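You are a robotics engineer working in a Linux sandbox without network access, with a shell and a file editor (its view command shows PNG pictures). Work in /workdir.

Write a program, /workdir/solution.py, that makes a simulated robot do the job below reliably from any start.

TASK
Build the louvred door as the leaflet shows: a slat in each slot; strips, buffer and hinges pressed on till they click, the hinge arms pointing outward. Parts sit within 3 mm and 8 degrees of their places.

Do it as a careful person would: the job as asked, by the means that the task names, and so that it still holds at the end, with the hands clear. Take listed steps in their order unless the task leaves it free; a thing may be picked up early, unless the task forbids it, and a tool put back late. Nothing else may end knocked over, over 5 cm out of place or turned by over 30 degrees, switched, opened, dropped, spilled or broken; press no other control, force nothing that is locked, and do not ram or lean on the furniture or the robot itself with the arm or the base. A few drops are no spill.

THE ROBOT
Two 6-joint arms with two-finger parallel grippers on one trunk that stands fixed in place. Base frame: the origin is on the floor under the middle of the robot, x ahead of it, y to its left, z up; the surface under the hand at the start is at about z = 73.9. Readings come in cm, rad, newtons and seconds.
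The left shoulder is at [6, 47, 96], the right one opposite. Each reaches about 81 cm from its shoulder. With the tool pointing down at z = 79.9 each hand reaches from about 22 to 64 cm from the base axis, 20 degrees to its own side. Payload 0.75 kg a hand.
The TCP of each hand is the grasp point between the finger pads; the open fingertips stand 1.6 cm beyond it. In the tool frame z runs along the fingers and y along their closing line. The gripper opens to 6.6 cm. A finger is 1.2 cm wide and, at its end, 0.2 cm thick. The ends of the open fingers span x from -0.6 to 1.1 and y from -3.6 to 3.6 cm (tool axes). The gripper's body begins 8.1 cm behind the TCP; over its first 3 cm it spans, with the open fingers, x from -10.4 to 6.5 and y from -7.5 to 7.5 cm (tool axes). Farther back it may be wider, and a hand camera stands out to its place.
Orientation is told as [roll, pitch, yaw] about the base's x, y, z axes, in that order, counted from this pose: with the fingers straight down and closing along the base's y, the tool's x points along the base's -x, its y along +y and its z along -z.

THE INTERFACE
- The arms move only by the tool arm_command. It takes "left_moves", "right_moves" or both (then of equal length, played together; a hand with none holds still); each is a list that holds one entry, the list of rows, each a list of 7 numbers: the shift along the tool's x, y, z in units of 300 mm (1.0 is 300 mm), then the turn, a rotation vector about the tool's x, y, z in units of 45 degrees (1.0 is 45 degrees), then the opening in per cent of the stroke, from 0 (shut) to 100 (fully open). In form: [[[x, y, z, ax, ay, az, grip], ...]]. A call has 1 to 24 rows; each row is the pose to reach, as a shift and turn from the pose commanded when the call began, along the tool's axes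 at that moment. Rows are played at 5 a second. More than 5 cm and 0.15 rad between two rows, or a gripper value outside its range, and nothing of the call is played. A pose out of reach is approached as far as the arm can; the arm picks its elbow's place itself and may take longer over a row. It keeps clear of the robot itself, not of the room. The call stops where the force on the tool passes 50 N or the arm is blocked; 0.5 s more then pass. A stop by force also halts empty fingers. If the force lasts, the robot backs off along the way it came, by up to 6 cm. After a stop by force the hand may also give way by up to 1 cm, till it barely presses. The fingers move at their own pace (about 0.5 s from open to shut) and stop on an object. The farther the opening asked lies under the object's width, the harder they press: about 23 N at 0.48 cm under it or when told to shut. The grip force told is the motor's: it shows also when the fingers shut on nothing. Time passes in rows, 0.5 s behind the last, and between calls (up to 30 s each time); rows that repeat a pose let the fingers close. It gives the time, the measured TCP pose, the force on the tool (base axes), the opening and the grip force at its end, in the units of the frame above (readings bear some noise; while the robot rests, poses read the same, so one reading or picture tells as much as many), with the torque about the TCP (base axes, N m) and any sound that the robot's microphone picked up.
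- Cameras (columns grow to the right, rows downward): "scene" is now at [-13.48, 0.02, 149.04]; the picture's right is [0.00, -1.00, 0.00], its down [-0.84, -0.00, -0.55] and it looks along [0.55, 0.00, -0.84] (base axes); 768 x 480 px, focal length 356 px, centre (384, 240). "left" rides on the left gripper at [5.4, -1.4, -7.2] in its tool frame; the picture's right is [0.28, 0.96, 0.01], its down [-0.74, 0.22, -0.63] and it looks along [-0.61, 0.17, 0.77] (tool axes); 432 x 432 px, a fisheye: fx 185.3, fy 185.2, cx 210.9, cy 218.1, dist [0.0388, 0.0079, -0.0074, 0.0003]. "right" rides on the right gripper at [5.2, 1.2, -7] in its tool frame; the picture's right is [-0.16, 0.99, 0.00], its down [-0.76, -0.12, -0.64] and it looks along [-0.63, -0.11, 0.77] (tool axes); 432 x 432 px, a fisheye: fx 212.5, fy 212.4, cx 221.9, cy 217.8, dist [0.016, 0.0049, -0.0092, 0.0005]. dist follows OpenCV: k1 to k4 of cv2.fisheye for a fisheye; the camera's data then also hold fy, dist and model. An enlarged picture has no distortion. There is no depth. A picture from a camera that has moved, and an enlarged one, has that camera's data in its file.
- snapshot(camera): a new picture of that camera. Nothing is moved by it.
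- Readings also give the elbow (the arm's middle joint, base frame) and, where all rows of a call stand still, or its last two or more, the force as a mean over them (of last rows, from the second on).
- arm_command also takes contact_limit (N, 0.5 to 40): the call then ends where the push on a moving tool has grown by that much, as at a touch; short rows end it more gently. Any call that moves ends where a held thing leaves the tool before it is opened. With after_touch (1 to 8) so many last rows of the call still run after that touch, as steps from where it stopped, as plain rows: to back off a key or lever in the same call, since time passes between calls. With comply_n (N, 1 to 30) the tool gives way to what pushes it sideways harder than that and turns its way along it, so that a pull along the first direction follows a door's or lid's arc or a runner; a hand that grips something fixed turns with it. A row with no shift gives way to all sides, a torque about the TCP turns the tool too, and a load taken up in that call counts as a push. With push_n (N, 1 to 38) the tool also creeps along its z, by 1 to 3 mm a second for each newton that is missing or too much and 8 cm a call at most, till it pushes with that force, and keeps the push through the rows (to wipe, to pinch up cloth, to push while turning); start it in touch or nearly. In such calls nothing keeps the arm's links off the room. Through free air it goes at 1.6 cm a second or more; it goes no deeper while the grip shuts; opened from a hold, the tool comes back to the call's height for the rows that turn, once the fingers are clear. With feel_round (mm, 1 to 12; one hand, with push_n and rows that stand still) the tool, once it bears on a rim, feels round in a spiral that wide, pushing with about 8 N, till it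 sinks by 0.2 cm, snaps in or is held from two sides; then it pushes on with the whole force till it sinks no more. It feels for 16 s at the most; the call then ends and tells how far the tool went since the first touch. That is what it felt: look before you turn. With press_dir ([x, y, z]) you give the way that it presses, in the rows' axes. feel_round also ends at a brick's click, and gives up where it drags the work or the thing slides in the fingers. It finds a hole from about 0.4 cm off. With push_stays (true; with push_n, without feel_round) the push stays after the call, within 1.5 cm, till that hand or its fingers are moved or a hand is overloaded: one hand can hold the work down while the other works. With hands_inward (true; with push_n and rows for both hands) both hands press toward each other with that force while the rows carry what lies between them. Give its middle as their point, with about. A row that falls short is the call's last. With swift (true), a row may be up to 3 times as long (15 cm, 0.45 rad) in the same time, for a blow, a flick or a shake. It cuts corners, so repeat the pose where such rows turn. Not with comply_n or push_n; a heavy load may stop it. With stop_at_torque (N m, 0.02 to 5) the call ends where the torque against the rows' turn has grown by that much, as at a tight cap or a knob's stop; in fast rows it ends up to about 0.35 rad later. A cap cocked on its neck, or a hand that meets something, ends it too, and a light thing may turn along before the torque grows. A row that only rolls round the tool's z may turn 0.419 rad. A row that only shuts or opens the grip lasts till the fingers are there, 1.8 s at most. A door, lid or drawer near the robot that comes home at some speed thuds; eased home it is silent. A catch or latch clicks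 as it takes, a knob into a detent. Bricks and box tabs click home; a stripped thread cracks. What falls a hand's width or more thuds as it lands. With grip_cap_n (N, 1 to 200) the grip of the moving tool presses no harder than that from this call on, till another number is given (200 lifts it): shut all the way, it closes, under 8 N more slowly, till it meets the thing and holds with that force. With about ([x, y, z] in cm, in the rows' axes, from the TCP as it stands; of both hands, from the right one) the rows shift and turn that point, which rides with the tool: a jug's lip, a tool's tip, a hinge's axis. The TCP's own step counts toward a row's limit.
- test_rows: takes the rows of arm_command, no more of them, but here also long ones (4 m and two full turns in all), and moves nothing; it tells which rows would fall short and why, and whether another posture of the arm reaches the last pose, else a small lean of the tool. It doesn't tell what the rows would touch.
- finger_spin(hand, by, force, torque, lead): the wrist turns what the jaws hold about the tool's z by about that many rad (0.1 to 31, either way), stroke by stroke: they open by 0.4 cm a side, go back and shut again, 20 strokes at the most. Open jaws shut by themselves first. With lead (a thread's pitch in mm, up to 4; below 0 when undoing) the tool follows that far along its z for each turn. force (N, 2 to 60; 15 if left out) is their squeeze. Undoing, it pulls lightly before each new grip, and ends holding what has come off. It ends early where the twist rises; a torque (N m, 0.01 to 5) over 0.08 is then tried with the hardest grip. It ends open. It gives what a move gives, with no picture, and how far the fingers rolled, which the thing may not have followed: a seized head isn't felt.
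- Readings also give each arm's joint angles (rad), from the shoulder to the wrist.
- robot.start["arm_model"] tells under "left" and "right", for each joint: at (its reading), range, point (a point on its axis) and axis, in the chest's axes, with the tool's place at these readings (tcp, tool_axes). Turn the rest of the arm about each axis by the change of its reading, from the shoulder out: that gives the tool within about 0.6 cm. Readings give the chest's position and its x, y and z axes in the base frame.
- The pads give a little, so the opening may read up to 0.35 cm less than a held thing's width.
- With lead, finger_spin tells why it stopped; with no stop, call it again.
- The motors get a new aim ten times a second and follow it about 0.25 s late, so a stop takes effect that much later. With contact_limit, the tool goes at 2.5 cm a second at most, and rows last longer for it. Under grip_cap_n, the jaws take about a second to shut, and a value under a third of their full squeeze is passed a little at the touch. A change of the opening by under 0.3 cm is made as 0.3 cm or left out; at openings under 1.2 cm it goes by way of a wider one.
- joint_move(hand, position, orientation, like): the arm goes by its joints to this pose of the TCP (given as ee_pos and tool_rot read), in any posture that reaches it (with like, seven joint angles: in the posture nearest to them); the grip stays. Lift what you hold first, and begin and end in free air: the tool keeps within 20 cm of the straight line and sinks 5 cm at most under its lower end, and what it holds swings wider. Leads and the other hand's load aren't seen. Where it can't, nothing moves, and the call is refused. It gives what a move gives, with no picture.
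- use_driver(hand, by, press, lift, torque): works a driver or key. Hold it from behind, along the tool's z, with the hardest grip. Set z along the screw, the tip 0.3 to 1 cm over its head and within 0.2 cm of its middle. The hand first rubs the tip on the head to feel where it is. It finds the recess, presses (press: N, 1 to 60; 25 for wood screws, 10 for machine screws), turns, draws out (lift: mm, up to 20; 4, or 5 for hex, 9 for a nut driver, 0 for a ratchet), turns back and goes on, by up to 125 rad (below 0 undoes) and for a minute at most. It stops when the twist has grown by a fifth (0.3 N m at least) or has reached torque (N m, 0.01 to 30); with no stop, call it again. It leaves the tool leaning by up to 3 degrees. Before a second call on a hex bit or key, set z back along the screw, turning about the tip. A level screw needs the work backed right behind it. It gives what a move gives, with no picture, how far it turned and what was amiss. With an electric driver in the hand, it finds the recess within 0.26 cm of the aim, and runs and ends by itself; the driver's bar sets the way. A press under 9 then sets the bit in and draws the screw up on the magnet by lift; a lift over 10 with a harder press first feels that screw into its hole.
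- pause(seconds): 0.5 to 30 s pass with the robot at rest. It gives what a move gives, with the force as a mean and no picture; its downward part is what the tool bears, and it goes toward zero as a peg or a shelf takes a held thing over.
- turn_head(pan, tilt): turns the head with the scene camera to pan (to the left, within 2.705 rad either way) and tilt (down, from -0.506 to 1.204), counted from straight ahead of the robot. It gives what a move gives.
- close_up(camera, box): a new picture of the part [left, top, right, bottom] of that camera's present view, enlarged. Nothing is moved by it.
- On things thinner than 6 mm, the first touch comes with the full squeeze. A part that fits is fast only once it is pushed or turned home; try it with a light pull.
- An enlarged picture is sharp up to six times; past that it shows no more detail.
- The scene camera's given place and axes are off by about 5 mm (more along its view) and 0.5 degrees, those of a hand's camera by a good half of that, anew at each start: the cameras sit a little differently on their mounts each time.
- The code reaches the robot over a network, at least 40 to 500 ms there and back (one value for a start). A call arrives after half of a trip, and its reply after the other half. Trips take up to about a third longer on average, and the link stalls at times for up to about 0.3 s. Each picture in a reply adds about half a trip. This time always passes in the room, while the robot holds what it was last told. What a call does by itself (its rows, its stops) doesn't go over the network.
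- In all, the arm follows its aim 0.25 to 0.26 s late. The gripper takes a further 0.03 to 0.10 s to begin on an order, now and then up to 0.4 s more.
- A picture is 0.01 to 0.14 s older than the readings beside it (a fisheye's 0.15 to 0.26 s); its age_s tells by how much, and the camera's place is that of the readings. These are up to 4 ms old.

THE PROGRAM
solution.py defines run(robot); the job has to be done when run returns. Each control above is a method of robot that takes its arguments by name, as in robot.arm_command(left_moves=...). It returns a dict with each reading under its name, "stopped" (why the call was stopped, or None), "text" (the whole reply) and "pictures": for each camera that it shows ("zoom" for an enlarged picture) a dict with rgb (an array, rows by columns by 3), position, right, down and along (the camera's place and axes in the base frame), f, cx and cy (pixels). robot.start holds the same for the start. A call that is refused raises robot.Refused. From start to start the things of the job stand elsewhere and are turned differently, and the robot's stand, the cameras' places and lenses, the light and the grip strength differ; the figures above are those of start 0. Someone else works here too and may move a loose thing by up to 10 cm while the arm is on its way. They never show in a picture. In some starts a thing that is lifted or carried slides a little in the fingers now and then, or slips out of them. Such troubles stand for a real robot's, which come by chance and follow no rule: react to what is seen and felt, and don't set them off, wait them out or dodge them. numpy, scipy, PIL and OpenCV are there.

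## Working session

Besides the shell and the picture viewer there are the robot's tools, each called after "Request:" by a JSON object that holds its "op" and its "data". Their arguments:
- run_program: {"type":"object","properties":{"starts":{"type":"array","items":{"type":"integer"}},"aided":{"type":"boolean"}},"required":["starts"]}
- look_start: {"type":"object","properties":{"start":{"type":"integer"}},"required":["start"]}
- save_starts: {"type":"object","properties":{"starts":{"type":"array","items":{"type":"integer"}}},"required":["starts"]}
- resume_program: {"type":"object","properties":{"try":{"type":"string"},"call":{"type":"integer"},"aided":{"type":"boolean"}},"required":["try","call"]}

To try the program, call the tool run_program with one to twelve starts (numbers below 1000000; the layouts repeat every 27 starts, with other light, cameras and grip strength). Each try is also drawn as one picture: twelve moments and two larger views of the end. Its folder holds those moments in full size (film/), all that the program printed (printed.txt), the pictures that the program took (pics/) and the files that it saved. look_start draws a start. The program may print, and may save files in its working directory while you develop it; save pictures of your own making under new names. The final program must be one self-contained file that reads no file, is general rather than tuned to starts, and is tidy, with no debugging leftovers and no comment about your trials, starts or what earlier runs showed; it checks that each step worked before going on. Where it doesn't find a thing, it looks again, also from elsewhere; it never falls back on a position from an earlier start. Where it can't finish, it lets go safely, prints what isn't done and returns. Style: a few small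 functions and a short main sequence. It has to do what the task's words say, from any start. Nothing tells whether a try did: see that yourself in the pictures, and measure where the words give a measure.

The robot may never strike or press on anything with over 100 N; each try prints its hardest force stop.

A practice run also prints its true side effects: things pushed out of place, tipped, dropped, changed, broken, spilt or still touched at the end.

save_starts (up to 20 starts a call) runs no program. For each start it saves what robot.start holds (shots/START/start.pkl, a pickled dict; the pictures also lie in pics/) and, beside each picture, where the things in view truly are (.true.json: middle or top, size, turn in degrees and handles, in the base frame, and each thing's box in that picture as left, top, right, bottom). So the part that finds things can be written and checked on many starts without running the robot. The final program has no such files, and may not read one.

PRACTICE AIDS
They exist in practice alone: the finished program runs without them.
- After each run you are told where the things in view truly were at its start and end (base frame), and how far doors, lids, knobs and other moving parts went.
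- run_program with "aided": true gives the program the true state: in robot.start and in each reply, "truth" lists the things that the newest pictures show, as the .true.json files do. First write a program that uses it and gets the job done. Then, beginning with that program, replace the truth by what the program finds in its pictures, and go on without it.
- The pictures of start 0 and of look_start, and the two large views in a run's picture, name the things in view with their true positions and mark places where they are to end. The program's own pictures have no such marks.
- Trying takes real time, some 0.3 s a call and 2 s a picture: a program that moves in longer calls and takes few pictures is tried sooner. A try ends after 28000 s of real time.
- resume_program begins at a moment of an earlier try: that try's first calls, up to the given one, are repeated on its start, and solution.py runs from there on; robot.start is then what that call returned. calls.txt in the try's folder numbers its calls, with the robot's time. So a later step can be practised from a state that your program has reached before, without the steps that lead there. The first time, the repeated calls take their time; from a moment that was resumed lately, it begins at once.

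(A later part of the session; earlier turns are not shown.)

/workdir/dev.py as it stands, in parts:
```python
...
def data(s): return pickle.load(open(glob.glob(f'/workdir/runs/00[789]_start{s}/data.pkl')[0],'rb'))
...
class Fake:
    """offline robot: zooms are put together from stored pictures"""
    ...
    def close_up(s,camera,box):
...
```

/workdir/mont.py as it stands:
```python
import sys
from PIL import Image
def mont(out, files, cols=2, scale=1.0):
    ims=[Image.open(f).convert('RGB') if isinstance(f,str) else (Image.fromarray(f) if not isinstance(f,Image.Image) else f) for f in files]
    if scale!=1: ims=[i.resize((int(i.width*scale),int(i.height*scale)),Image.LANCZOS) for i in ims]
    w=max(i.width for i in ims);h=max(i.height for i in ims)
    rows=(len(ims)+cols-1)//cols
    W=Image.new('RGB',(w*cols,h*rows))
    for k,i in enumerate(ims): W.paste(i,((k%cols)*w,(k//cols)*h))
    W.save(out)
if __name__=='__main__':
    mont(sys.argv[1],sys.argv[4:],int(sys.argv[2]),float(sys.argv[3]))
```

```bash
cd /workdir && cat src/h_skills.py src/z_main.py; cat dev.py; cat ed.py lg.sh
```

```text
# ---------------------------------------------------------------- handling

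LYING_PLAY = np.array([0.3, 0.3, 0.15, 0.015, 0.015, 0.03])
HELD_PLAY = np.array([0.25, 0.04, 0.25, 0.025, 0.06, 0.015])
SLIPPED = np.array([4, 1, 3, 1, 4, 1])


def look(cell, loose, arms, tag=""):
    """Measures the loose things anew with these hands' cameras and the scene camera."""
    part = next(iter(loose))
    views = [cell.hand_view(arm) for arm in arms] + [cell.zoom(part.skin)]
    if part.holder:
        slip = twist(pose(-PINCH) @ part.place @ part.grasp @ pose(PINCH)) * [1, 0.5, 1, 0.5, 1, 0.5]
        part.place = pose(PINCH) @ untwist(slip) @ pose(-PINCH) @ inv(part.grasp)
    fits = [cell.fit(loose, views).refine(), cell.fit(loose, views).search().refine()]
    if part.holder and max(fit.match(0) for fit in fits) < 0.65:
        fits += [cell.fit({**loose, part: HELD_PLAY * SLIPPED}, views).search().search().refine() for _ in range(2)]
    fit = max(fits, key=lambda fit: fit.score)
    cell.accept(loose, fit)
    show(fit, tag)
    log("look", tag, fits.index(fit), " ".join("%d/%d" % (fit.found[k], fit.seen[k]) for k in fit.seen), "like", *[likeness(cell, thing, views) for thing in loose], *fit.x.reshape(-1, 6)[:len(loose)])
    for index, thing in enumerate(loose):
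        if fit.match(index) < 0.42 or likeness(cell, thing, views) < 0.25:
            raise Failed(f"the {thing.name} is not where it should be")


def approach(arm, goal, way, distances):
    """Nears a hand pose along one line, in steps that each make good the last one's error."""
    for distance in distances:
        arm.slide(backed(goal, way * distance))
    log("   err", distance, twist(inv(backed(goal, way * distance)) @ arm.hand))


def close_on(arm, part, grasp, width):
    arm.grip(0)
    log("closed", arm.width, width)
    if not width - 0.45 < arm.width < width + 0.6:
        raise Failed(f"the {part.kind.name} is not between the {arm.name} fingers")
    part.name, part.holder, part.place, part.grasp, part.width = part.kind.name, arm, inv(grasp), grasp, width


def pick(cell, part, to_go):
    arm, grasp, width, skew = choose_pick(cell, part, to_go)
    park(cell, cell.other(arm))
    arm.grip(width + SPARE)
    travel(cell, arm, backed(part.pose @ grasp @ skew, 4 * Z))
    look(cell, {part: LYING_PLAY}, [arm], "pick")
    approach(arm, part.pose @ grasp @ skew, Z, (2.6, 1.6, 0.5, 0))
    close_on(arm, part, grasp, width)
    arm.slide(backed(arm.hand, 5 * Z))
    look(cell, {part: HELD_PLAY}, [arm], "lifted")


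def meeting_place(cell, part, grasp):
    """A pose of the part in free air at which both hands reach their grasps with ease."""
    giver, taker = part.holder, cell.other(part.holder)
    places = np.tile(np.eye(4), (3000, 1, 1))
    places[:, :3, :3] = Rotation.random(len(places), RANDOM).as_matrix()
    places[:, :3, 3] = RANDOM.uniform((30, -8, 90), (42, 8, 102), (len(places), 3))
    places = places @ inv(grasp)
    costs = np.zeros(len(places))
    for arm, hands in ((giver, places @ inv(part.place)), (taker, places @ grasp), (taker, places @ grasp @ shift(z=-6))):
        margin = arm.margin(hands)
        costs += np.where(margin > 0.1, 1 / margin.clip(0.1), np.inf) + 2 * arm.side * hands[:, 1, 2]
        costs += 0.3 * np.abs(arm.ik(hands)[:, 3:] - [0, 1.3, arm.q[5]]).sum(1)
    for i in np.argsort(costs)[:np.isfinite(costs).sum()]:
        if min(cell.hand_room(giver, places[[i]] @ inv(part.place)), cell.room(giver, gripper_shape(3), places[[i]] @ grasp)) > 4:
            return places[i]
    raise Failed("there is no place for a hand-over")


def hand_over(cell, part, grasp, width):
    giver, taker = part.holder, cell.other(part.holder)
    park(cell, taker)
    travel(cell, giver, meeting_place(cell, part, grasp) @ inv(part.place))
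    taker.grip(width + SPARE)
    travel(cell, taker, part.pose @ grasp @ shift(z=-5))
    look(cell, {part: HELD_PLAY}, cell.arms, "meet")
    goal = part.pose @ grasp
    approach(taker, goal, -goal[:3, 2], (2, 0.4, 0))
    close_on(taker, part, grasp, width)
    giver.grip(giver.width + SPARE)
    giver.slide(giver.hand @ shift(z=-5))
    look(cell, {part: HELD_PLAY}, cell.arms, "taken")
    park(cell, giver)


def bring(cell, part, seat):
    """Picks the part up and passes it between the hands till one can seat it; returns the seat as it is turned then."""
    kind, to_go = part.kind, costs_to_go(cell, part, seat)
    if not part.holder:
        pick(cell, part, to_go)
    for _ in range(5):
        arm, held = part.holder, inv(part.place)
        like = cheapest(np.abs(kind.grasps - held).sum((2, 3)))[1]
        direct = seat_costs(cell, arm, part, seat, kind.symmetries @ held, part.width) + kind.costs[like]
        swaps = kind.swap_costs(held, part.width) + to_go[cell.other(arm)]
        if direct.min() < swaps.min():
            return seat @ kind.symmetries[np.argmin(direct)]
        symmetry, index = cheapest(swaps)
        log("swap", gname(kind, index))
        hand_over(cell, part, kind.grasps[symmetry, index], kind.widths[index])
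    raise Failed(f"no hand can seat the {kind.name}")


def misfit(cell, part, seat):
    """How far the part's farthest point lies from where the seat would have it."""
    return size(part.skin - apply(cell.frame.pose @ seat, part.shape.skin)).max()


def enter(cell, part, seat, way, mouth, depths):
    """Lines the held part up at the height of the seat's mouth and leads it in; tries again where it meets the rim."""
    def goal():
        return cell.frame.pose @ seat @ inv(part.place)

    def measure(tag):
        look(cell, {part: HELD_PLAY * 0.7, cell.frame: FRAME_PLAY}, [arm], tag)

    arm = part.holder
    park(cell, cell.other(arm))
    travel(cell, arm, backed(goal(), way * (mouth + 3)))
    for _ in range(4):
        approach(arm, goal(), way, [mouth + 1.7])
        measure("hover")
        approach(arm, goal(), way, [mouth + 1.1, mouth + 0.7])
        measure("hover")
        approach(arm, goal(), way, [mouth + 0.25])
        for depth in depths:
            arm.slide(backed(goal(), way * depth), free=False)
            log("   rel", depth, twist(inv(cell.frame.pose @ seat) @ part.pose), force(arm))
        measure("in")
        log("   misfit", misfit(cell, part, seat), twist(inv(cell.frame.pose @ seat) @ part.pose))
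        if arm.clicked or misfit(cell, part, seat) < mouth - 0.45:
            return
        arm.slide(backed(arm.hand, way * 2.5))
    raise Failed(f"the {part.name} does not go in")


def let_go(cell, part):
    """Opens the fingers and draws them back."""
    arm = part.holder
    part.place, part.holder = part.pose, None
    widths = [part.width + spare for spare in (1.4, 1.1, 0.8, 0.6)]
    arm.grip(next((w for w in widths if cell.room(arm, gripper_shape(round(w, 1)), arm.hand[None], [part]) > 0.1), widths[-1]))
    withdraw(cell, arm)
    return arm


def withdraw(cell, arm):
    """Moves the hand a little on the straight way that has most room."""
    back = -arm.hand[:3, 2]
    ways = unit(np.array([Z, back, Z + 0.99 * back] + [back + 0.7 * k * arm.hand[:3, 0] for k in (-1, 1)]))
    hands = [np.array([backed(arm.hand, way * d) for d in (0.7, 1.5, 2.5, 4)]) for way in ways]
    merits = [cell.hand_room(arm, path).clip(None, 1.5).sum() - 9 * (arm.margin(path).min() < 0) for path in hands]
    arm.slide(hands[np.argmax(merits)][-1])


def slot_in(cell, part, seat):
    """Slides a slat down its slots."""
    way, mouth = cell.frame.pose[:3, :3] @ seat[:3, 2], 3.65 * cell.scale
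    seat = bring(cell, part, seat)
    enter(cell, part, seat, way, mouth, [mouth - 0.4, mouth - 1.1])
    arm, depths = part.holder, np.array([0.4, 0.7, 1.0, 1.3, 1.6])
    hands = np.array([backed(cell.frame.pose @ seat @ inv(part.place), way * depth) for depth in depths])
    free = cell.room(arm, gripper_shape(round(part.width + 0.8, 1)), hands) > 0.15
    log("   depth", depths[free])
    arm.slide(hands[np.argmax(free) if free.any() else -1], free=False)
    let_go(cell, part)
    return arm, seat


def press_on(cell, part, seat):
    """Sets a strip, hinge or buffer on its seat and presses it till it clicks."""
    seat = bring(cell, part, seat)
    arm = part.holder
    arm.clicked = False
    enter(cell, part, seat, Z, 1.1 * cell.scale, [0.9, 0.5, 0.1])
    arm.press(apply(arm.hand, PINCH) if part.name == "strip" else part.pose[:3, 3], (8, 16, 23, 29, 33, 36))
    let_go(cell, part)
    if not arm.clicked:
        raise Failed(f"the {part.name} has not clicked")
    return arm, seat


def confirm(cell, part, arm, seat):
    """Checks by eye that the part sits in its seat."""
    part.place = cell.frame.pose @ seat
    look(cell, {part: LYING_PLAY, cell.frame: FRAME_PLAY}, [arm], "seated")
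    log("   misfit", misfit(cell, part, seat), twist(inv(cell.frame.pose @ seat) @ part.pose))
    if misfit(cell, part, seat) > 0.6:
        raise Failed(f"the {part.name} does not sit in its seat")
    part.holder, part.place = cell.frame, seat


def recover(cell):
    """After a mishap: sees what the hands still hold, gets them clear, and looks the bench over anew."""
    for arm in sorted(cell.arms, key=lambda arm: len(cell.held_by(arm))):
        for part in cell.held_by(arm):
            arm.grip(0)
            if arm.width < 0.15:
                cell.last_seen = part.pose[:3, 3]
                cell.parts.remove(part)
        if not cell.held_by(arm):
            arm.grip(max(arm.opening, arm.width + SPARE * (arm.opening == 0)))
        if cell.hand_room(arm, arm.hand[None]) < 3:
            withdraw(cell, arm)
        park(cell, arm)
    find_frame(cell)
    survey(cell)


# ---------------------------------------------------------------- the job

def prepare(cell):
    for arm in cell.arms:
        park(cell, arm)
    cell.robot.turn_head(pan=0, tilt=0.88)
    cell.look_round()
    find_frame(cell)
    cell.fixtures = backdrop(cell)
    calibrate(cell)
    cell.kinds = kinds_of_kit(cell.scale)
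    survey(cell)


def mount(cell, name, seat):
    """Fills one seat, with a fresh look at the bench after each mishap."""
    for attempt in range(5):
        try:
            if attempt:
                recover(cell)
            part = next_part(cell, cell.kinds[name])
            confirm(cell, part, *(slot_in if name == "slat" else press_on)(cell, part, seat))
            return
        except Failed as mishap:
            reason = mishap
            failed(cell, mishap)
    raise Lost(reason)


def run(robot):
    cell = Cell(robot)
    prepare(cell)
    for name, seat in seats(cell.scale):
        mount(cell, name, seat)
import sys,pickle,time,glob,json,os
os.environ['OPENBLAS_NUM_THREADS']='1'
sys.path.insert(0,'/workdir')
for _f in sorted(glob.glob('/workdir/src/*.py')): exec(compile(open(_f).read(),_f,'exec'))
from mont import mont
np.set_printoptions(precision=3,suppress=True,linewidth=170)
def draw(view,scene,k=2,crop=None,pad=25,cols=((255,0,0),(0,255,0),(255,0,255),(0,255,255),(255,255,0))):
    im=cv2.resize(view.rgb,None,fx=k,fy=k,interpolation=cv2.INTER_CUBIC); box=None
    for j,(sh,T) in enumerate(scene):
        if not len(sh.samples): continue
        P,al,_=view.edges(sh,T,scene)
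        if not len(P): continue
        uv,n=view.place(T,P,al)
        for p in (uv+.5)*k-.5: cv2.circle(im,(int(p[0]*16),int(p[1]*16)),12,cols[j%5],-1,cv2.LINE_AA,4)
        if crop==j: box=(np.r_[uv.min(0)-pad,uv.max(0)+pad].clip(0)*k).astype(int)
    return im if box is None else im[box[1]:box[3],box[0]:box[2]]
def scaled(s): return np.diag([s,s,s,1.])
def rectify(view,T,xs,ys,res=40,grid=1.0):
    gx,gy=np.meshgrid(np.arange(xs[0],xs[1],1/res),np.arange(ys[1],ys[0],-1/res))
    im=view.read(view.rgb,view.project(apply(T,np.dstack([gx,gy,0*gx])))).copy()
    if grid:
        for x in np.arange(np.ceil(xs[0]),xs[1],grid):
            u=int(round((x-xs[0])*res)); cv2.putText(im,'%g'%x,(u-5,12),0,.38,(255,0,0),1)
            for y in np.arange(np.ceil(ys[0]),ys[1],grid):
                v=int(round((ys[1]-y)*res)); cv2.drawMarker(im,(u,v),(255,0,0),cv2.MARKER_CROSS,4)
                if x==np.ceil(xs[0]): cv2.putText(im,'%g'%y,(0,v-2),0,.38,(255,0,0),1)
    return im
def data(s): return pickle.load(open(glob.glob(f'/workdir/runs/00[789]_start{s}/data.pkl')[0],'rb'))
def true_scale(D):
    t=[t for t in D['truth'] if t['name']=='door frame'][0]; return (t['size'][0]+t['size'][1])/57.6,t['foot_top_z'][0]
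LOG=[sys.stdout]; CALLS=[0]
def log(*a): print('%4d'%CALLS[0],*[round(float(v),2) if isinstance(v,(float,np.floating)) else v for v in a],flush=True,file=LOG[0])
_n=[0]
def show(fit,tag,k=2):
    ims=[draw(v,sc,k if v.dist is not None else 1.8) for v,sc in zip(fit.views,fit.scenes(fit.x))]
    _n[0]+=1; h=max(i.shape[0] for i in ims)
    cv2.imwrite(f'f{CALLS[0]:04d}_{tag}.jpg',np.hstack([np.pad(i,((0,h-i.shape[0]),(0,0),(0,0))) for i in ims])[...,::-1])
def truth_of(tr,name): return [t for t in tr if t['name']==name]
def save_cell(cell,name):
    r=cell.robot
    for o in [cell]+cell.arms: o.robot=None
    pickle.dump(cell,open(name,'wb'))
    for o in [cell]+cell.arms: o.robot=r
def load_cell(robot,name):
    cell=pickle.load(open(name,'rb'))
    for o in [cell]+cell.arms: o.robot=robot
    return cell
def aided_start(robot):
    cell=Cell(robot)
    for arm in cell.arms: park(cell,arm)
    robot.turn_head(pan=0,tilt=0.88)
    r=robot.snapshot(camera='scene'); cell.overview=View(r['pictures']['scene']); cell.truth=r['truth']
    t=truth_of(r['truth'],'door frame')[0]; k=cell.scale=(t['size'][0]+t['size'][1])/57.6
    log('true',t,k)
    cell.frame=Thing('frame',FRAME.scaled(k),shift(*t['centre'][:2],t['foot_top_z'][0]+3.4*k)@turn(Z*t['yaw']*DEG))
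    cell.fixtures.append(Thing(Shape(1).box((66,80),(-30,30),(74,102)),pose()))
    calibrate(cell); cell.fixtures.pop()
    return cell
def truth_parts(cell,tr):
    k=cell.scale; K=cell.kinds; out=[]
    sl=np.array([t['centre'] for t in truth_of(tr,'louvre slat')]); rack=truth_of(tr,'slat rack') or [dict(yaw=np.arctan2(*(sl[-1]-sl[0])[1::-1])/DEG)]
    for t in tr:
        C=pose(t['centre']);Yw=turn(Z*t['yaw']*DEG)
        if t['name']=='louvre slat': out.append(Thing(K['slat'].shape,C@turn(Z*rack[0]['yaw']*DEG),K['slat']))
        if t['name']=='cover strip': out.append(Thing(K['strip'].shape,C@Yw@turn(Z*np.pi/2)@shift(z=-.8*k),K['strip']))
        if t['name']=='door hinge': out.append(Thing(K['hinge'].shape,C@Yw@turn(-X*min(t['tilt'],38)*DEG)@shift(0,-1.73*k,-.88*k),K['hinge']))
        if t['name']=='door buffer': out.append(Thing(K['buffer'].shape,C@Yw@turn(X*np.pi/2)@shift(z=-.35*k),K['buffer']))
        if t['name'] in('hinge holder','slat rack'):
            a,b,c=np.array(t['size'])/2
            if t['tilt'] in range(45,135): a,c=c,a
            cell.fixtures.append(Thing(Shape().box((-a,a),(-b,b),(-c,c)),C@Yw))
    return out
class Dummy:
    def __init__(s,start): s.start=start
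def offline_cell(s):
    cell=Cell(Dummy(pickle.load(open(f'/workdir/shots/{s}/start.pkl','rb'))))
    tr=json.load(open(glob.glob(f'/workdir/shots/{s}/pics/*scene.true.json')[0]))['things']
    t=truth_of(tr,'door frame')[0]; k=cell.scale=(t['size'][0]+t['size'][1])/57.6; cell.table=t['foot_top_z'][0]
    cell.frame=Thing('frame',FRAME.scaled(k),shift(*t['centre'][:2],t['foot_top_z'][0]+3.4*k)@turn(Z*t['yaw']*DEG))
    for a in cell.arms: a.read=a.ik(shift(24,54*a.side,110)@TOOL_DOWN)
    cell.kinds=kinds_of_kit(k); cell.parts=truth_parts(cell,tr); cell.truth=tr
    return cell
def gname(kind,j):
    g=kind.grasps[0,j]; p=apply(g,PINCH); z=g[:3,2]
    return 'w%.1f at %s z%s x%s'%(kind.widths[j],p.round(1),z.round(1),g[:3,0].round(1))
TRACE=[]
def trace(arm):
    r=arm.reply; n=arm.name
    TRACE.append((n,arm.command.copy(),arm.read.copy(),r.get(n+'_mean force',r[n+'_contact_force']),r[n+'_moment'],r['clock']))
    extra=[l for l in r['text'].split('\n') if not l.startswith(('left','right','clock','chest','head','stops so far'))]
    if extra: log('   TEXT',extra,[k for k in r if not k.startswith(('left','right','st','text','c','head','truth','pic'))])
def force(arm): return np.array(arm.reply.get(arm.name+'_mean force',arm.reply[arm.name+'_contact_force']))
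def true_in_frame(cell,name):
    tr=cell.robot.snapshot(camera='scene')['truth']; t=truth_of(tr,'door frame')[0]; k=cell.scale
    F=shift(*t['centre'][:2],t['foot_top_z'][0]+3.4*k)@turn(Z*t['yaw']*DEG)
    log('TRUE frame',t['centre'],t['yaw'],[(p.round(1).tolist(),u['tilt']) for u in truth_of(tr,name) for p in [apply(inv(F),np.array(u['centre']))/k] if abs(p[0])<17 and abs(p[1])<13])
class Fake:
    """offline robot: zooms are put together from stored pictures"""
    def __init__(s,D,pics=None):
        s.D=D; s.start=D['start']; s.n=0
        s.pics=pics if pics is not None else D['tiles']+[p[1] if isinstance(p,tuple) else p for p in D['parts']]
    def snapshot(s,camera): return {'pictures':{'scene':s.D['scene']}}
    def close_up(s,camera,box):
        s.n+=1; p=dict(s.D['scene']); k=768/(box[2]-box[0])
        p.update(f=p['f']*k,cx=(p['cx']-box[0])*k,cy=(p['cy']-box[1])*k)
        u,v=np.meshgrid(np.arange(768)+.5,np.arange(480)+.5); x,y=(u-p['cx'])/p['f'],(v-p['cy'])/p['f']; out=None
        for q in [s.D['scene']]+sorted(s.pics,key=lambda q:q['f']):
            U,V=(x*q['f']+q['cx']-.5).astype(np.float32),(y*q['f']+q['cy']-.5).astype(np.float32); h,w=q['rgb'].shape[:2]
            a=(np.minimum(np.minimum(U,w-1-U),np.minimum(V,h-1-V))/12).clip(0,1)[...,None]
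            if out is not None and not a.any(): continue
            src=q['rgb'] if q['f']<1.3*p['f'] else cv2.GaussianBlur(q['rgb'],(0,0),.4*q['f']/p['f'])
            im=cv2.remap(src,U,V,cv2.INTER_CUBIC,borderMode=cv2.BORDER_REPLICATE).astype(np.float32)
            out=im if out is None else out*(1-a)+im*a
        p['rgb']=out.astype(np.uint8); return {'pictures':{'zoom':p}}
TN=dict(frame='door frame',racked='louvre slat',slat='louvre slat',strip='cover strip',hinge='door hinge',buffer='door buffer',holder='hinge holder')
def fake_cell(s):
    D=data(s); cell=Cell(Fake(D)); cell.truth=D['truth']
    for a in cell.arms: a.read=a.ik(shift(24,54*a.side,110)@TOOL_DOWN)
    o=cell.overview=View(D['scene']); k,z=cell.scale,cell.table=true_scale(D); t=truth_of(D['truth'],'door frame')[0]
    F=shift(*t['centre'][:2],z+3.4*k)@turn(Z*t['yaw']*DEG); cell.frame=Thing('frame',FRAME.scaled(k),F); v=cell.zoom(apply(F,FRAME.skin*1.2))
    fix=lambda x:o.told@untwist(x)@inv(o.told)
    f=Fit([v],lambda x:[[(cell.frame.shape,inv(fix(x)@v.told)@F)]],SCENE_CAMERA_ERROR).search().refine()
    cell.camera_fix=fix(f.x); o.eye=cell.camera_fix@o.told
    return cell

def show_things(cell,views,tag,things=None):
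    views=views if isinstance(views,list) else [views]; ims=[]
    for v in views:
        ims.append(draw(v,[(t.shape if things is None or t in things else t.bulk,inv(v.eye)@t.pose) for t in cell.things()],1 if v.size[0]>800 else 2 if v.dist is not None else 1.8))
    _n[0]+=1; h=max(i.shape[0] for i in ims)
    cv2.imwrite(f'f{CALLS[0]:04d}_{tag}.jpg',np.hstack([np.pad(i,((0,h-i.shape[0]),(0,0),(0,0))) for i in ims])[...,::-1])
def failed(cell,e):
    log('FAILED',e); print(CALLS[0],'FAILED',str(e)[:110])
    if cell.robot.truth: log('   truth',[(t['name'][-6:],t['centre'],t['yaw'],t['tilt']) for t in cell.robot.truth if t['name'] in TN.values()])
class Counting:
    def __init__(s,robot): s.r=robot; s.start=robot.start; s.Refused=robot.Refused; s.truth=None
    def __getattr__(s,n):
        def call(**k):
            CALLS[0]+=1; r=getattr(s.r,n)(**k)
            if r.get('truth') and r.get('pictures'): s.truth=r['truth']
            return r
        return call
def dev_run(robot,resume=None,call=0):
    robot=Counting(robot); LOG[0]=open('log.txt','w'); t=time.time(); CALLS[0]=call
    if resume: cell=load_cell(robot,f'/workdir/runs/{resume}/cell{call}.pkl')
    else: cell=Cell(robot); prepare(cell)
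    try:
        for name,seat in seats(cell.scale)[len(cell.held_by(cell.frame)):]:
            save_cell(cell,f'cell{CALLS[0]}.pkl'); log('=====',name,len(cell.held_by(cell.frame)))
            mount(cell,name,seat)
        for arm in cell.arms: park(cell,arm)
    except Lost as e: print('LOST',e); log('LOST',e)
    print('seated',len(cell.held_by(cell.frame)),'real %d cpu %d'%(time.time()-t,time.process_time()))
def sub(f,*pairs):
    f='/workdir/'+f; s=open(f).read()
    for a,b in zip(pairs[::2],pairs[1::2]):
        assert s.count(a)==1,(s.count(a),a)
        s=s.replace(a,b)
    open(f,'w').write(s)
def setdef(f,name,new):
    """replace a def/class (at any indent) by new text"""
    import re
    f='/workdir/'+f; L=open(f).read().split('\n')
    i=[k for k,l in enumerate(L) if re.match(r'\s*(def|class) '+name+r'[\(:]',l)]; assert len(i)==1,(name,i); i=i[0]
    ind=len(L[i])-len(L[i].lstrip()); j=i+1
    while j<len(L) and (not L[j].strip() or len(L[j])-len(L[j].lstrip())>ind): j+=1
    while not L[j-1].strip(): j-=1
    if not new:
        while j<len(L)-1 and not L[j].strip(): j+=1
    L[i:j]=new.strip('\n').split('\n') if new else []
    open(f,'w').write('\n'.join(L))
# lg.sh RUN from to [width]
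awk -v a=$2 -v b=$3 '$1>=a && $1<=b' runs/$1/log.txt | grep -v "  truth" | sed -E 's/ +/ /g; s/\b0\.([0-9])/.\1/g; s/\[ /[/g' | cut -c1-${4:-170}
```

```bash
cd /workdir && ls runs | tail -20; for s in 0 1 2 3 5 6; do echo "== $s"; cat runs/021_start$s/printed.txt | cut -c1-160 | tail -12; done; cat sol_dev.py
```

```text
010_start2
011_start0
012_start1
012_start11
013_start1
013_start11
014_start11
015_start11
015_start4
016_start0
016_start11
017_start0
017_start11
018_start4
021_start0
021_start1
021_start2
021_start3
021_start5
021_start6
== 0
701 FAILED the frame is not where it should be
725 FAILED the frame is not where it should be
749 FAILED the frame is not where it should be
773 FAILED the frame is not where it should be
797 FAILED the frame is not where it should be
LOST the frame is not where it should be
seated 10 real 1010 cpu 105
== 1
125 FAILED the frame is not where it should be
150 FAILED the frame is not where it should be
174 FAILED the frame is not where it should be
199 FAILED the frame is not where it should be
223 FAILED the frame is not where it should be
LOST the frame is not where it should be
seated 0 real 306 cpu 50
== 2
  File "solution.py", line 3, in run
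    def run(robot): dev.dev_run(robot)
                    ~~~~~~~~~~~^^^^^^^
  File "/workdir/dev.py", line 146, in dev_run
    else: cell=Cell(robot); prepare(cell)
                            ~~~~~~~^^^^^^
  File "/workdir/src/z_main.py", line 8, in prepare
    find_frame(cell)
    ~~~~~~~~~~^^^^^^
  File "/workdir/src/g_find.py", line 181, in find_frame
    raise Failed("the door frame is not to be seen")
dev.Failed: the door frame is not to be seen
== 3
110 FAILED the frame is not where it should be
141 FAILED the frame is not where it should be
166 FAILED the frame is not where it should be
585 FAILED the right arm stopped: stopped in row 1 (right hand): the force on the tool passed its limit at 50 N (the read
718 FAILED the strip has not clicked
821 FAILED no hand can get at the strip
925 FAILED no hand can get at the strip
LOST a strip is nowhere to be seen
seated 9 real 1414 cpu 188
== 5
208 FAILED the slat is not where it should be
339 FAILED the slat is not where it should be
LOST a hinge is nowhere to be seen
seated 11 real 1069 cpu 228
== 6
265 FAILED the slat is not where it should be
297 FAILED the slat is not between the right fingers
327 FAILED the slat is not where it should be
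357 FAILED the slat is not where it should be
387 FAILED the slat is not where it should be
LOST the slat is not where it should be
seated 3 real 492 cpu 65
import sys; sys.path.insert(0,'/workdir')
import dev
def run(robot): dev.dev_run(robot)
```

```bash
cd /workdir && sh lg.sh 021_start0 0 175 200
```

```text
 10 frame [.25, .26, .26, .26, .27, .28, .28, .3, .94] 1.04
 11 learn None .95 {(0, 0): 685}
 16 learn left .83 {(0, 0): 658}
 19 learn left .85 {(0, 0): 530}
 22 learn left .85 {(0, 0): 647}
 25 learn left .78 {(0, 0): 679}
 28 learn left .85 {(0, 0): 514}
 31 learn left .79 {(0, 0): 430}
 38 learn right .89 {(0, 0): 603}
 41 learn right .9 {(0, 0): 459}
 44 learn right .92 {(0, 0): 534}
 47 learn right .8 {(0, 0): 492}
 50 learn right .87 {(0, 0): 424}
 53 learn right .9 {(0, 0): 390}
 54 calibrated [.007 0. 0. -.02 -0. -.018 -.009 -.001 .001 .015 .01 -.036 -.659 .272 .773 .002 .001 .001 -.014 .634 -.107 -.001 -.008] [.002 .003 .004 .002 .002 .004 .002 .003 .004 .002 .003 .003 .15 
 61 find racked slat 8 ['*90', '*90', '*89', '*89', '*88', '*88', '*88', '*75', '48', '47', '47', '47'] [57.6 32.7 76.3] [56.2 26.7 76.3]
 61 find slat 0 []
 61 find strip 2 ['*82', '*79', '53', '53', '52', '50'] [39.6 -25.7 73.8] [60.9 -25.5 73.8]
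 61 find hinge 2 ['*78', '*77', '68', '60', '38', '35'] [50.3 -42.2 75.5] [34.5 -44.2 75. ]
 61 find buffer 1 ['*84', '46', '34', '27', '25'] [40.1 -43.3 74.7]
 61 find holder 1 ['*79', '60', '58', '57', '56'] [42.3 -34.8 74.7]
 61 ===== slat 0
 61 pick left w0.6 at [0. -2.6 .8] z[0. .3 -1. ] x[-0. -1. -.3] 6.13 0 [0. 0. 0.]
 66 look pick 0 85/88 67/71 like .78 [-.018 -0. .023 -.005 -.003 -.001]
 70 err 0 [-.008 .135 .02 -.002 -.002 -.004]
 71 closed .52 .6
 75 look lifted 1 49/52 61/67 like .64 [.184 -.013 -.053 .01 .004 .003]
 75 swap w0.6 at [0. 0. .8] z[0. -.3 -1. ] x[-0. -1. .3]
 84 look meet 1 32/48 96/116 120/124 like .73 [.04 .007 .058 -.01 -.002 -.003]
 87 err 0 [-.031 -.08 -.041 .002 .001 -.003]
 88 closed .52 .6
 95 look taken 1 78/106 65/67 118/123 like .64 [.007 .01 .061 -.002 -.001 .003]
 99 err 5.48 [.095 .053 .114 -.001 .004 -.006]
 102 look hover 1 63/67 370/425 102/108 214/227 like .62 .69 [-.029 -.01 .041 -.001 .002 .001] [.001 -.002 -.004 0. -0. -0. ]
 104 err 4.48 [.036 .15 .01 0. -.002 -.005]
 107 look hover 0 63/68 333/395 102/109 221/233 like .72 .71 [.03 -.001 .004 -.001 -.002 -0. ] [-.009 .002 .008 0. -0. 0. ]
 108 err 4.03 [-.037 -.057 -.068 .002 -.001 -.002]
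 109 rel 3.38 [.085 .085 -3.34 -.003 .004 -.001] [-8.2 -5.2 4.3]
 110 rel 2.68 [.055 .067 -2.651 -.004 .004 .002] [-9.4 -4. 5.3]
 113 look in 1 59/65 305/359 91/98 234/249 like .74 .77 [-.012 -.003 -.021 -.006 .002 -0. ] [-.009 -0. .008 0. 0. -0. ]
 113 misfit 2.71 [.065 .076 -2.654 -.007 -0. .001]
 113 depth [1.3 1.6]
 119 look seated 0 59/62 378/440 74/76 288/303 like .71 .68 [-.009 -.034 -.091 .008 .003 -0. ] [.007 .003 -.009 -0. 0. -0. ]
 119 misfit .14 [.081 .007 .047 -.004 -.007 .003]
 119 ===== slat 1
 119 pick left w0.6 at [0. -2.6 .8] z[0. 0. -1.] x[-0. -1. -0.] 5.59 0 [0. 0. 0.]
 125 look pick 0 93/100 82/85 like .77 [-.001 -.013 .003 -.008 -.001 -.002]
 129 err 0 [.058 .021 .121 -0. .001 .001]
 130 closed .52 .6
 134 look lifted 1 39/44 70/77 like .58 [-.01 -.01 -.156 -.004 -.009 .006]
 134 swap w0.6 at [0. 0. .8] z[0. 0. -1.] x[-0. -1. -0.]
 143 look meet 0 29/46 80/87 116/123 like .73 [.131 .007 -.08 .008 .006 -.002]
 146 err 0 [-.01 -.044 .035 .001 .001 -.002]
 147 closed .52 .6
 154 look taken 1 75/106 41/49 120/124 like .61 [-.039 .006 -.024 -.008 -.003 .001]
 158 err 5.48 [.275 .139 .054 -.001 .002 -.004]
 161 look hover 1 43/47 269/306 99/109 234/246 like .67 .73 [.087 .003 -.012 -.003 -0. .001] [.001 -.002 0. 0. 0. 0. ]
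 163 err 4.48 [.147 .109 .111 -.003 -.002 -.002]
 166 look hover 1 43/47 259/291 100/108 232/245 like .6 .67 [.002 .004 -.006 -.003 -.002 -0. ] [.003 0. -.005 -0. -0. -0. ]
 167 err 4.03 [.099 .062 .061 -.001 .007 -.001]
 168 rel 3.38 [.089 -.113 -3.469 .006 0. .001] [-7.1 -4.4 5.7]
 169 rel 2.68 [.051 -.132 -2.759 .007 .001 0. ] [-7.4 -4.7 4.3]
 172 look in 1 41/45 221/246 90/95 226/239 like .7 .57 [-.019 -.002 .004 -.006 .004 .001] [.004 -.001 -.001 -0. -0. 0. ]
 172 misfit 2.7 [.066 -.078 -2.689 .001 -.001 .001]
 172 depth [.4 .7 1. 1.3 1.6]
```

```bash
cd /workdir && sh lg.sh 021_start6 225 330 190; grep "truth" runs/021_start6/log.txt | head -1 | cut -c1-1500
```

```text
 226 err 4.51 [-.057 .024 -.031 -.001 -.002 -.002]
 229 look hover 1 73/83 202/250 118/123 255/273 like .59 .5 [-.002 .011 .011 .004 0. -0. ] [.005 -.001 -.007 -0. -0. 0. ]
 230 err 4.06 [.014 -.03 -.059 -0. 0. -.001]
 231 rel 3.41 [.082 .019 -3.485 -.001 -.001 -.001] [-7.7 -5.3 3.7]
 232 rel 2.71 [.038 -.01 -2.768 -0. -.002 -.002] [-7.9 -5. 4.7]
 235 look in 1 70/81 188/243 107/113 280/302 like .72 .53 [-.024 .009 .001 .001 .001 0. ] [.003 -.01 -.007 -0. -0. 0. ]
 235 misfit 2.78 [.016 .028 -2.761 .002 .003 -0. ]
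 235 depth [.4 .7 1. 1.3 1.6]
 241 look seated 1 78/81 247/303 74/75 336/357 like .59 .71 [.004 -.026 -.072 .008 .005 .001] [-.006 .016 .008 0. -0. 0. ]
 241 misfit .13 [-.081 .001 .041 .003 .009 .002]
 241 ===== slat 3
 241 pick left w0.6 at [0. 2.6 .8] z[0. 0. -1.] x[-0. -1. -0.] 5.27 0 [0. 0. 0.]
 247 look pick 1 86/114 39/92 like .34 [.867 -.704 .083 -.012 -.01 .012]
 251 err 0 [.088 -.153 .064 .006 .001 .008]
 252 closed .54 .6
 256 look lifted 1 57/67 88/98 like .54 [.042 -.15 .816 .015 .02 -.008]
 256 swap w0.6 at [0. 0. .8] z[0. 0. -1.] x[-0. -1. -0.]
 265 look meet 2 57/76 87/121 14/42 like .1 [-.628 .025 .725 .029 .021 -.004]
 265 FAILED the slat is not where it should be
 277 frame [.29, .3, .92] 1.04
 284 find racked slat 4 ['*92', '*89', '*88', '*87', '51', '47', '47', '46'] [40.4 29.3 76.3] [39.2 35.5 76.3]
 284 find slat 0 []
 284 find strip 2 ['*74', '*68', '64', '42', '41', '41'] [50.1 -27.5 73.9] [77.4 27.8 75.5]
 284 find hinge 2 ['*80', '*65', '45', '43', '43', '42'] [68. -30.1 75. ] [64.6 -38. 75.6]
 284 find buffer 1 ['*86', '39', '33', '28', '27'] [52.5 -33.3 74.7]
 284 find holder 1 ['*80', '67', '61', '60', '60'] [48.3 -41.7 74.7]
 284 swap w0.6 at [0. 0. .8] z[0. 0. -1.] x[-0. -1. -0.]
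 293 look meet 3 58/84 70/130 29/42 like .33 [-.258 .035 .636 -.065 .045 -.004]
 296 err 0 [.235 .146 .064 -.003 .004 .002]
 297 closed .0 .6
 297 FAILED the slat is not between the right fingers
 310 frame [.31, .34, .92] 1.04
 317 find racked slat 4 ['*92', '*89', '*88', '*87', '51', '47', '47', '47'] [40.4 29.3 76.3] [39.2 35.5 76.3]
 317 find slat 0 []
 317 find strip 2 ['*73', '*68', '64', '55', '41', '41'] [50.2 -27.5 73.9] [77.4 27.8 75.5]
 317 find hinge 2 ['*80', '*65', '50', '44', '44', '43'] [68. -30.1 75. ] [64.6 -38. 75.6]
 317 find buffer 1 ['*84', '34', '29', '28', '26'] [52.5 -33.3 74.7]
 317 find holder 1 ['*80', '67', '61', '60', '59'] [48.3 -41.7 74.7]
 317 swap w0.6 at [0. 0. .8] z[0. 0. -1.] x[-0. -1. -0.]
 327 look meet 1 72/94 48/110 41/130 like .13 [-.002 .01 .975 -.055 -.088 -.002]
 327 FAILED the slat is not where it should be
 265    truth [(' frame', [38.4, -6.8, 76.6], -80.0, 0), ('e slat', [38.0, 39.5, 76.8], 98.0, 90), ('e slat', [38.7, 36.4, 76.8], 99.0, 90), ('e slat', [39.3, 33.3, 76.8], 100.0, 90), ('e slat', [40.0, 30.1, 76.8], 100.0, 90), ('e slat', [32.9, 1.0, 101.8], 90.0, 145), ('e slat', [39.3, -11.5, 76.2], 100.0, 55), ('e slat', [39.8, -14.6, 76.2], 100.0, 55), ('e slat', [40.4, -17.7, 76.2], 100.0, 125), (' strip', [50.4, -27.2, 75.2], 10.0, 0), (' strip', [50.6, -48.6, 75.2], 11.0, 0), (' hinge', [64.9, -35.8, 75.8], 2.0, 42), (' hinge', [66.8, -29.3, 76.5], 77.0, 0), ('buffer', [53.3, -32.9, 75.1], -57.0, 91)]
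```

```bash
cd /workdir && sh lg.sh 021_start3 575 730 190;  sh lg.sh 021_start5 195 210 190; sh lg.sh 021_start5 328 340 190
```

```text
 575 find strip 1 ['*69', '69', '69', '63', '63'] [32.7 -19.8 74.9]
 575 pick right w1.4 at [0. 0. .8] z[0. 0. -1.] x[-0. -1. -0.] 1.38 0 [0. 0. 0.]
 580 look pick 0 181/236 97/116 like .68 [-.05 .015 -.003 -.006 -.008 .001]
 584 err 0 [-.049 .036 .053 -0. .002 .002]
 585 TEXT ['stopped in row 1 (right hand): the force on the tool passed its limit at 50 N (the readings are from after the stop); the commanded pose is now the measured one'] []
 585 FAILED the right arm stopped: stopped in row 1 (right hand): the force on the tool passed its limit at 50 N (the readings are from after the stop); the commanded pose is now the measure
 595 frame [.36, .4, .78] .94
 602 find racked slat 0 []
 602 find slat 0 []
 602 find strip 2 ['*78', '*77', '76', '74', '74', '72'] [32.7 -27.3 74.6] [32.7 -19.8 74.6]
 602 find hinge 2 ['*79', '*70', '45', '40', '40', '39'] [49.2 -39.4 75.7] [38.8 -46.4 75.7]
 602 find buffer 1 ['*75', '42', '28', '22', '21'] [36.2 -15.1 75.4]
 602 find holder 1 ['*73', '68', '66', '65', '61'] [29.5 -37.1 75.5]
 609 find strip 1 ['*72', '72', '72', '63', '61'] [32.8 -19.8 74.9]
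 609 pick right w1.4 at [0. 0. .8] z[0. 0. -1.] x[-0. -1. -0.] 1.43 0 [0. 0. 0.]
 614 look pick 1 184/238 95/114 like .68 [-.044 -.006 .003 -.016 -.013 .002]
 618 err 0 [.006 -.064 -.051 .002 .002 .002]
 619 closed 1.19 1.4
 623 look lifted 0 111/161 96/138 like .4 [-.022 .069 -.087 .006 -.01 -.005]
 626 err 2.73 [-.104 -.048 .008 -.001 -.003 .001]
 629 look hover 0 123/168 105/124 126/162 321/372 like .52 .69 [-.131 .042 -.045 .012 .017 .003] [-.018 -.02 .021 .001 .001 0. ]
 631 err 1.73 [.207 -.02 .037 -.005 .004 -.003]
 634 look hover 1 123/170 91/111 129/166 314/368 like .55 .68 [-.003 .038 -.018 .01 .001 .001] [-.009 -.003 .015 0. 0. 0. ]
 635 err 1.28 [-.007 .036 -.001 .004 -.002 -.001]
 636 rel .9 [.136 -.098 .855 0. -.003 -.003] [1.7 3.2 2. ]
 637 rel .5 [.022 -.048 .695 -.003 .001 -.002] [1.6 2.3 4.5]
 638 rel .1 [.059 0. .459 -.001 -.002 -.003] [.6 1.3 7.1]
 641 look in 1 123/170 79/99 122/164 315/371 like .53 .63 [-.02 .029 .018 .016 .002 0. ] [.081 .027 -.001 .001 0. -0. ]
 641 misfit .52 [.031 .068 .437 -.005 -.009 -.003]
 641 press 8 7.02 False
 642 press 16 16.42 False
 643 TEXT ['heard: snap'] ['heard']
 643 press 23 25.77 True
 649 look seated 0 136/239 131/166 143/200 310/369 like .57 .66 [-.057 .095 -.025 .039 .01 .002] [.004 .002 .013 -0. -0. 0. ]
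 649 misfit .37 [.073 .085 -.038 .02 -.035 .002]
 649 ===== strip 9
 657 find strip 1 ['*73', '73', '70', '48', '48'] [32.6 -27.3 74.7]
 657 pick right w1.4 at [0. 2.3 .8] z[0. -.3 -1. ] x[-0. -1. .3] 7.3 0 [0. 0. 0.]
 662 look pick 0 184/251 157/186 like .71 [-.009 .072 .14 .01 -.008 -.001]
 666 err 0 [-.114 .067 -.025 -.001 .002 -.001]
 667 closed 1.36 1.4
 671 look lifted 1 153/210 139/176 like .58 [.11 .017 .094 -.013 -.003 -.007]
 671 swap w1.4 at [0. -2.3 .8] z[0. .7 -.7] x[-0. -.7 -.7]
 679 look meet 0 131/182 150/205 201/313 like .61 [.097 .043 -.157 .007 .011 .005]
 682 err 0 [.139 .066 .19 -.004 .005 -.004]
 683 closed 1.36 1.4
 690 look taken 3 41/71 150/246 200/304 like .59 [-.19 .013 -.25 .022 -.005 -.004]
 694 err 2.73 [-.096 -.263 -.06 .007 .001 -.001]
 697 look hover 1 45/71 77/100 183/215 165/204 like .51 .43 [-.037 -.004 .016 .002 -.001 .002] [.009 0. .001 0. 0. .001]
 699 err 1.73 [.112 .04 -.017 -.001 .002 -.003]
 702 look hover 1 48/71 60/83 165/215 166/198 like .57 .48 [-.027 -.007 .022 .002 0. .004] [-.004 .014 .003 0. -0. .001]
 703 err 1.28 [-.04 -.131 -.08 .004 .002 .002]
 704 rel .9 [-.143 .039 1.002 .001 .003 -.003] [1. -3.4 4. ]
 705 rel .5 [-.003 .064 .359 -0. -.003 -.004] [1.1 -1.6 4.5]
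 706 rel .1 [-.011 .025 .21 -.003 .004 .002] [-4.7 8.3 7.8]
 709 look in 1 36/72 42/56 152/214 194/246 like .49 .55 [-.002 .013 .006 -.004 -.006 .008] [-.065 .073 .012 .001 -0. .005]
 709 misfit .26 [-.005 -.067 .163 -.006 -.005 -.001]
 709 press 8 11.76 False
 710 press 16 18.59 False
 711 press 23 23.44 False
 712 press 29 30.19 False
 713 press 33 35.81 False
 714 press 36 41.79 False
 718 FAILED the strip has not clicked
 729 frame [.36, .39, .66] .94
 198 err 0 [-.148 -.055 -.235 .002 -.006 0. ]
 199 closed .45 .6
 203 look lifted 1 62/68 81/93 like .67 [.153 -.004 .046 -.01 .003 .001]
 205 err 5.15 [.176 .085 .131 -.001 .007 -.008]
 208 look hover 1 65/69 234/276 273/310 like .19 .49 [-.023 .002 .025 -.003 -.008 .001] [-.021 -.003 -.002 0. .002 -0. ]
 208 FAILED the slat is not where it should be
 329 err 0 [.011 .085 .1 -.001 -.001 .002]
 330 closed .45 .6
 334 look lifted 1 63/68 90/101 like .7 [.016 .013 -.077 .001 -.001 .001]
 336 err 5.15 [.183 .069 .063 0. -0. .001]
 339 look hover 0 64/68 139/163 154/181 like .2 .44 [-.03 .009 -.022 -.002 -.005 0. ] [.006 -0. .002 0. -0. -0. ]
 339 FAILED the slat is not where it should be
```

```bash
cd /workdir && grep -h TEXT runs/021_start*/log.txt | sed -E 's/^ *[0-9]+ +//' | cut -c1-100 | sort | uniq -c; cat > t16.py <<'E'
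from dev import *
ims=[]
for s in range(0,15,2):
    D=data(s); F=Fake(D)
    ims.append(cv2.resize(F.close_up('scene',[234,10,534,197])['pictures']['zoom']['rgb'],(480,300),interpolation=cv2.INTER_AREA))
cv2.imwrite('v/leaf.jpg',np.vstack([np.hstack(ims[i:i+2]) for i in (0,2,4,6)])[...,::-1])
E
python t16.py
```

```text
      6 TEXT ['heard: snap'] ['heard']
      1 TEXT ['stopped in row 1 (right hand): the force on the tool passed its limit at 50 N (the readings a
```

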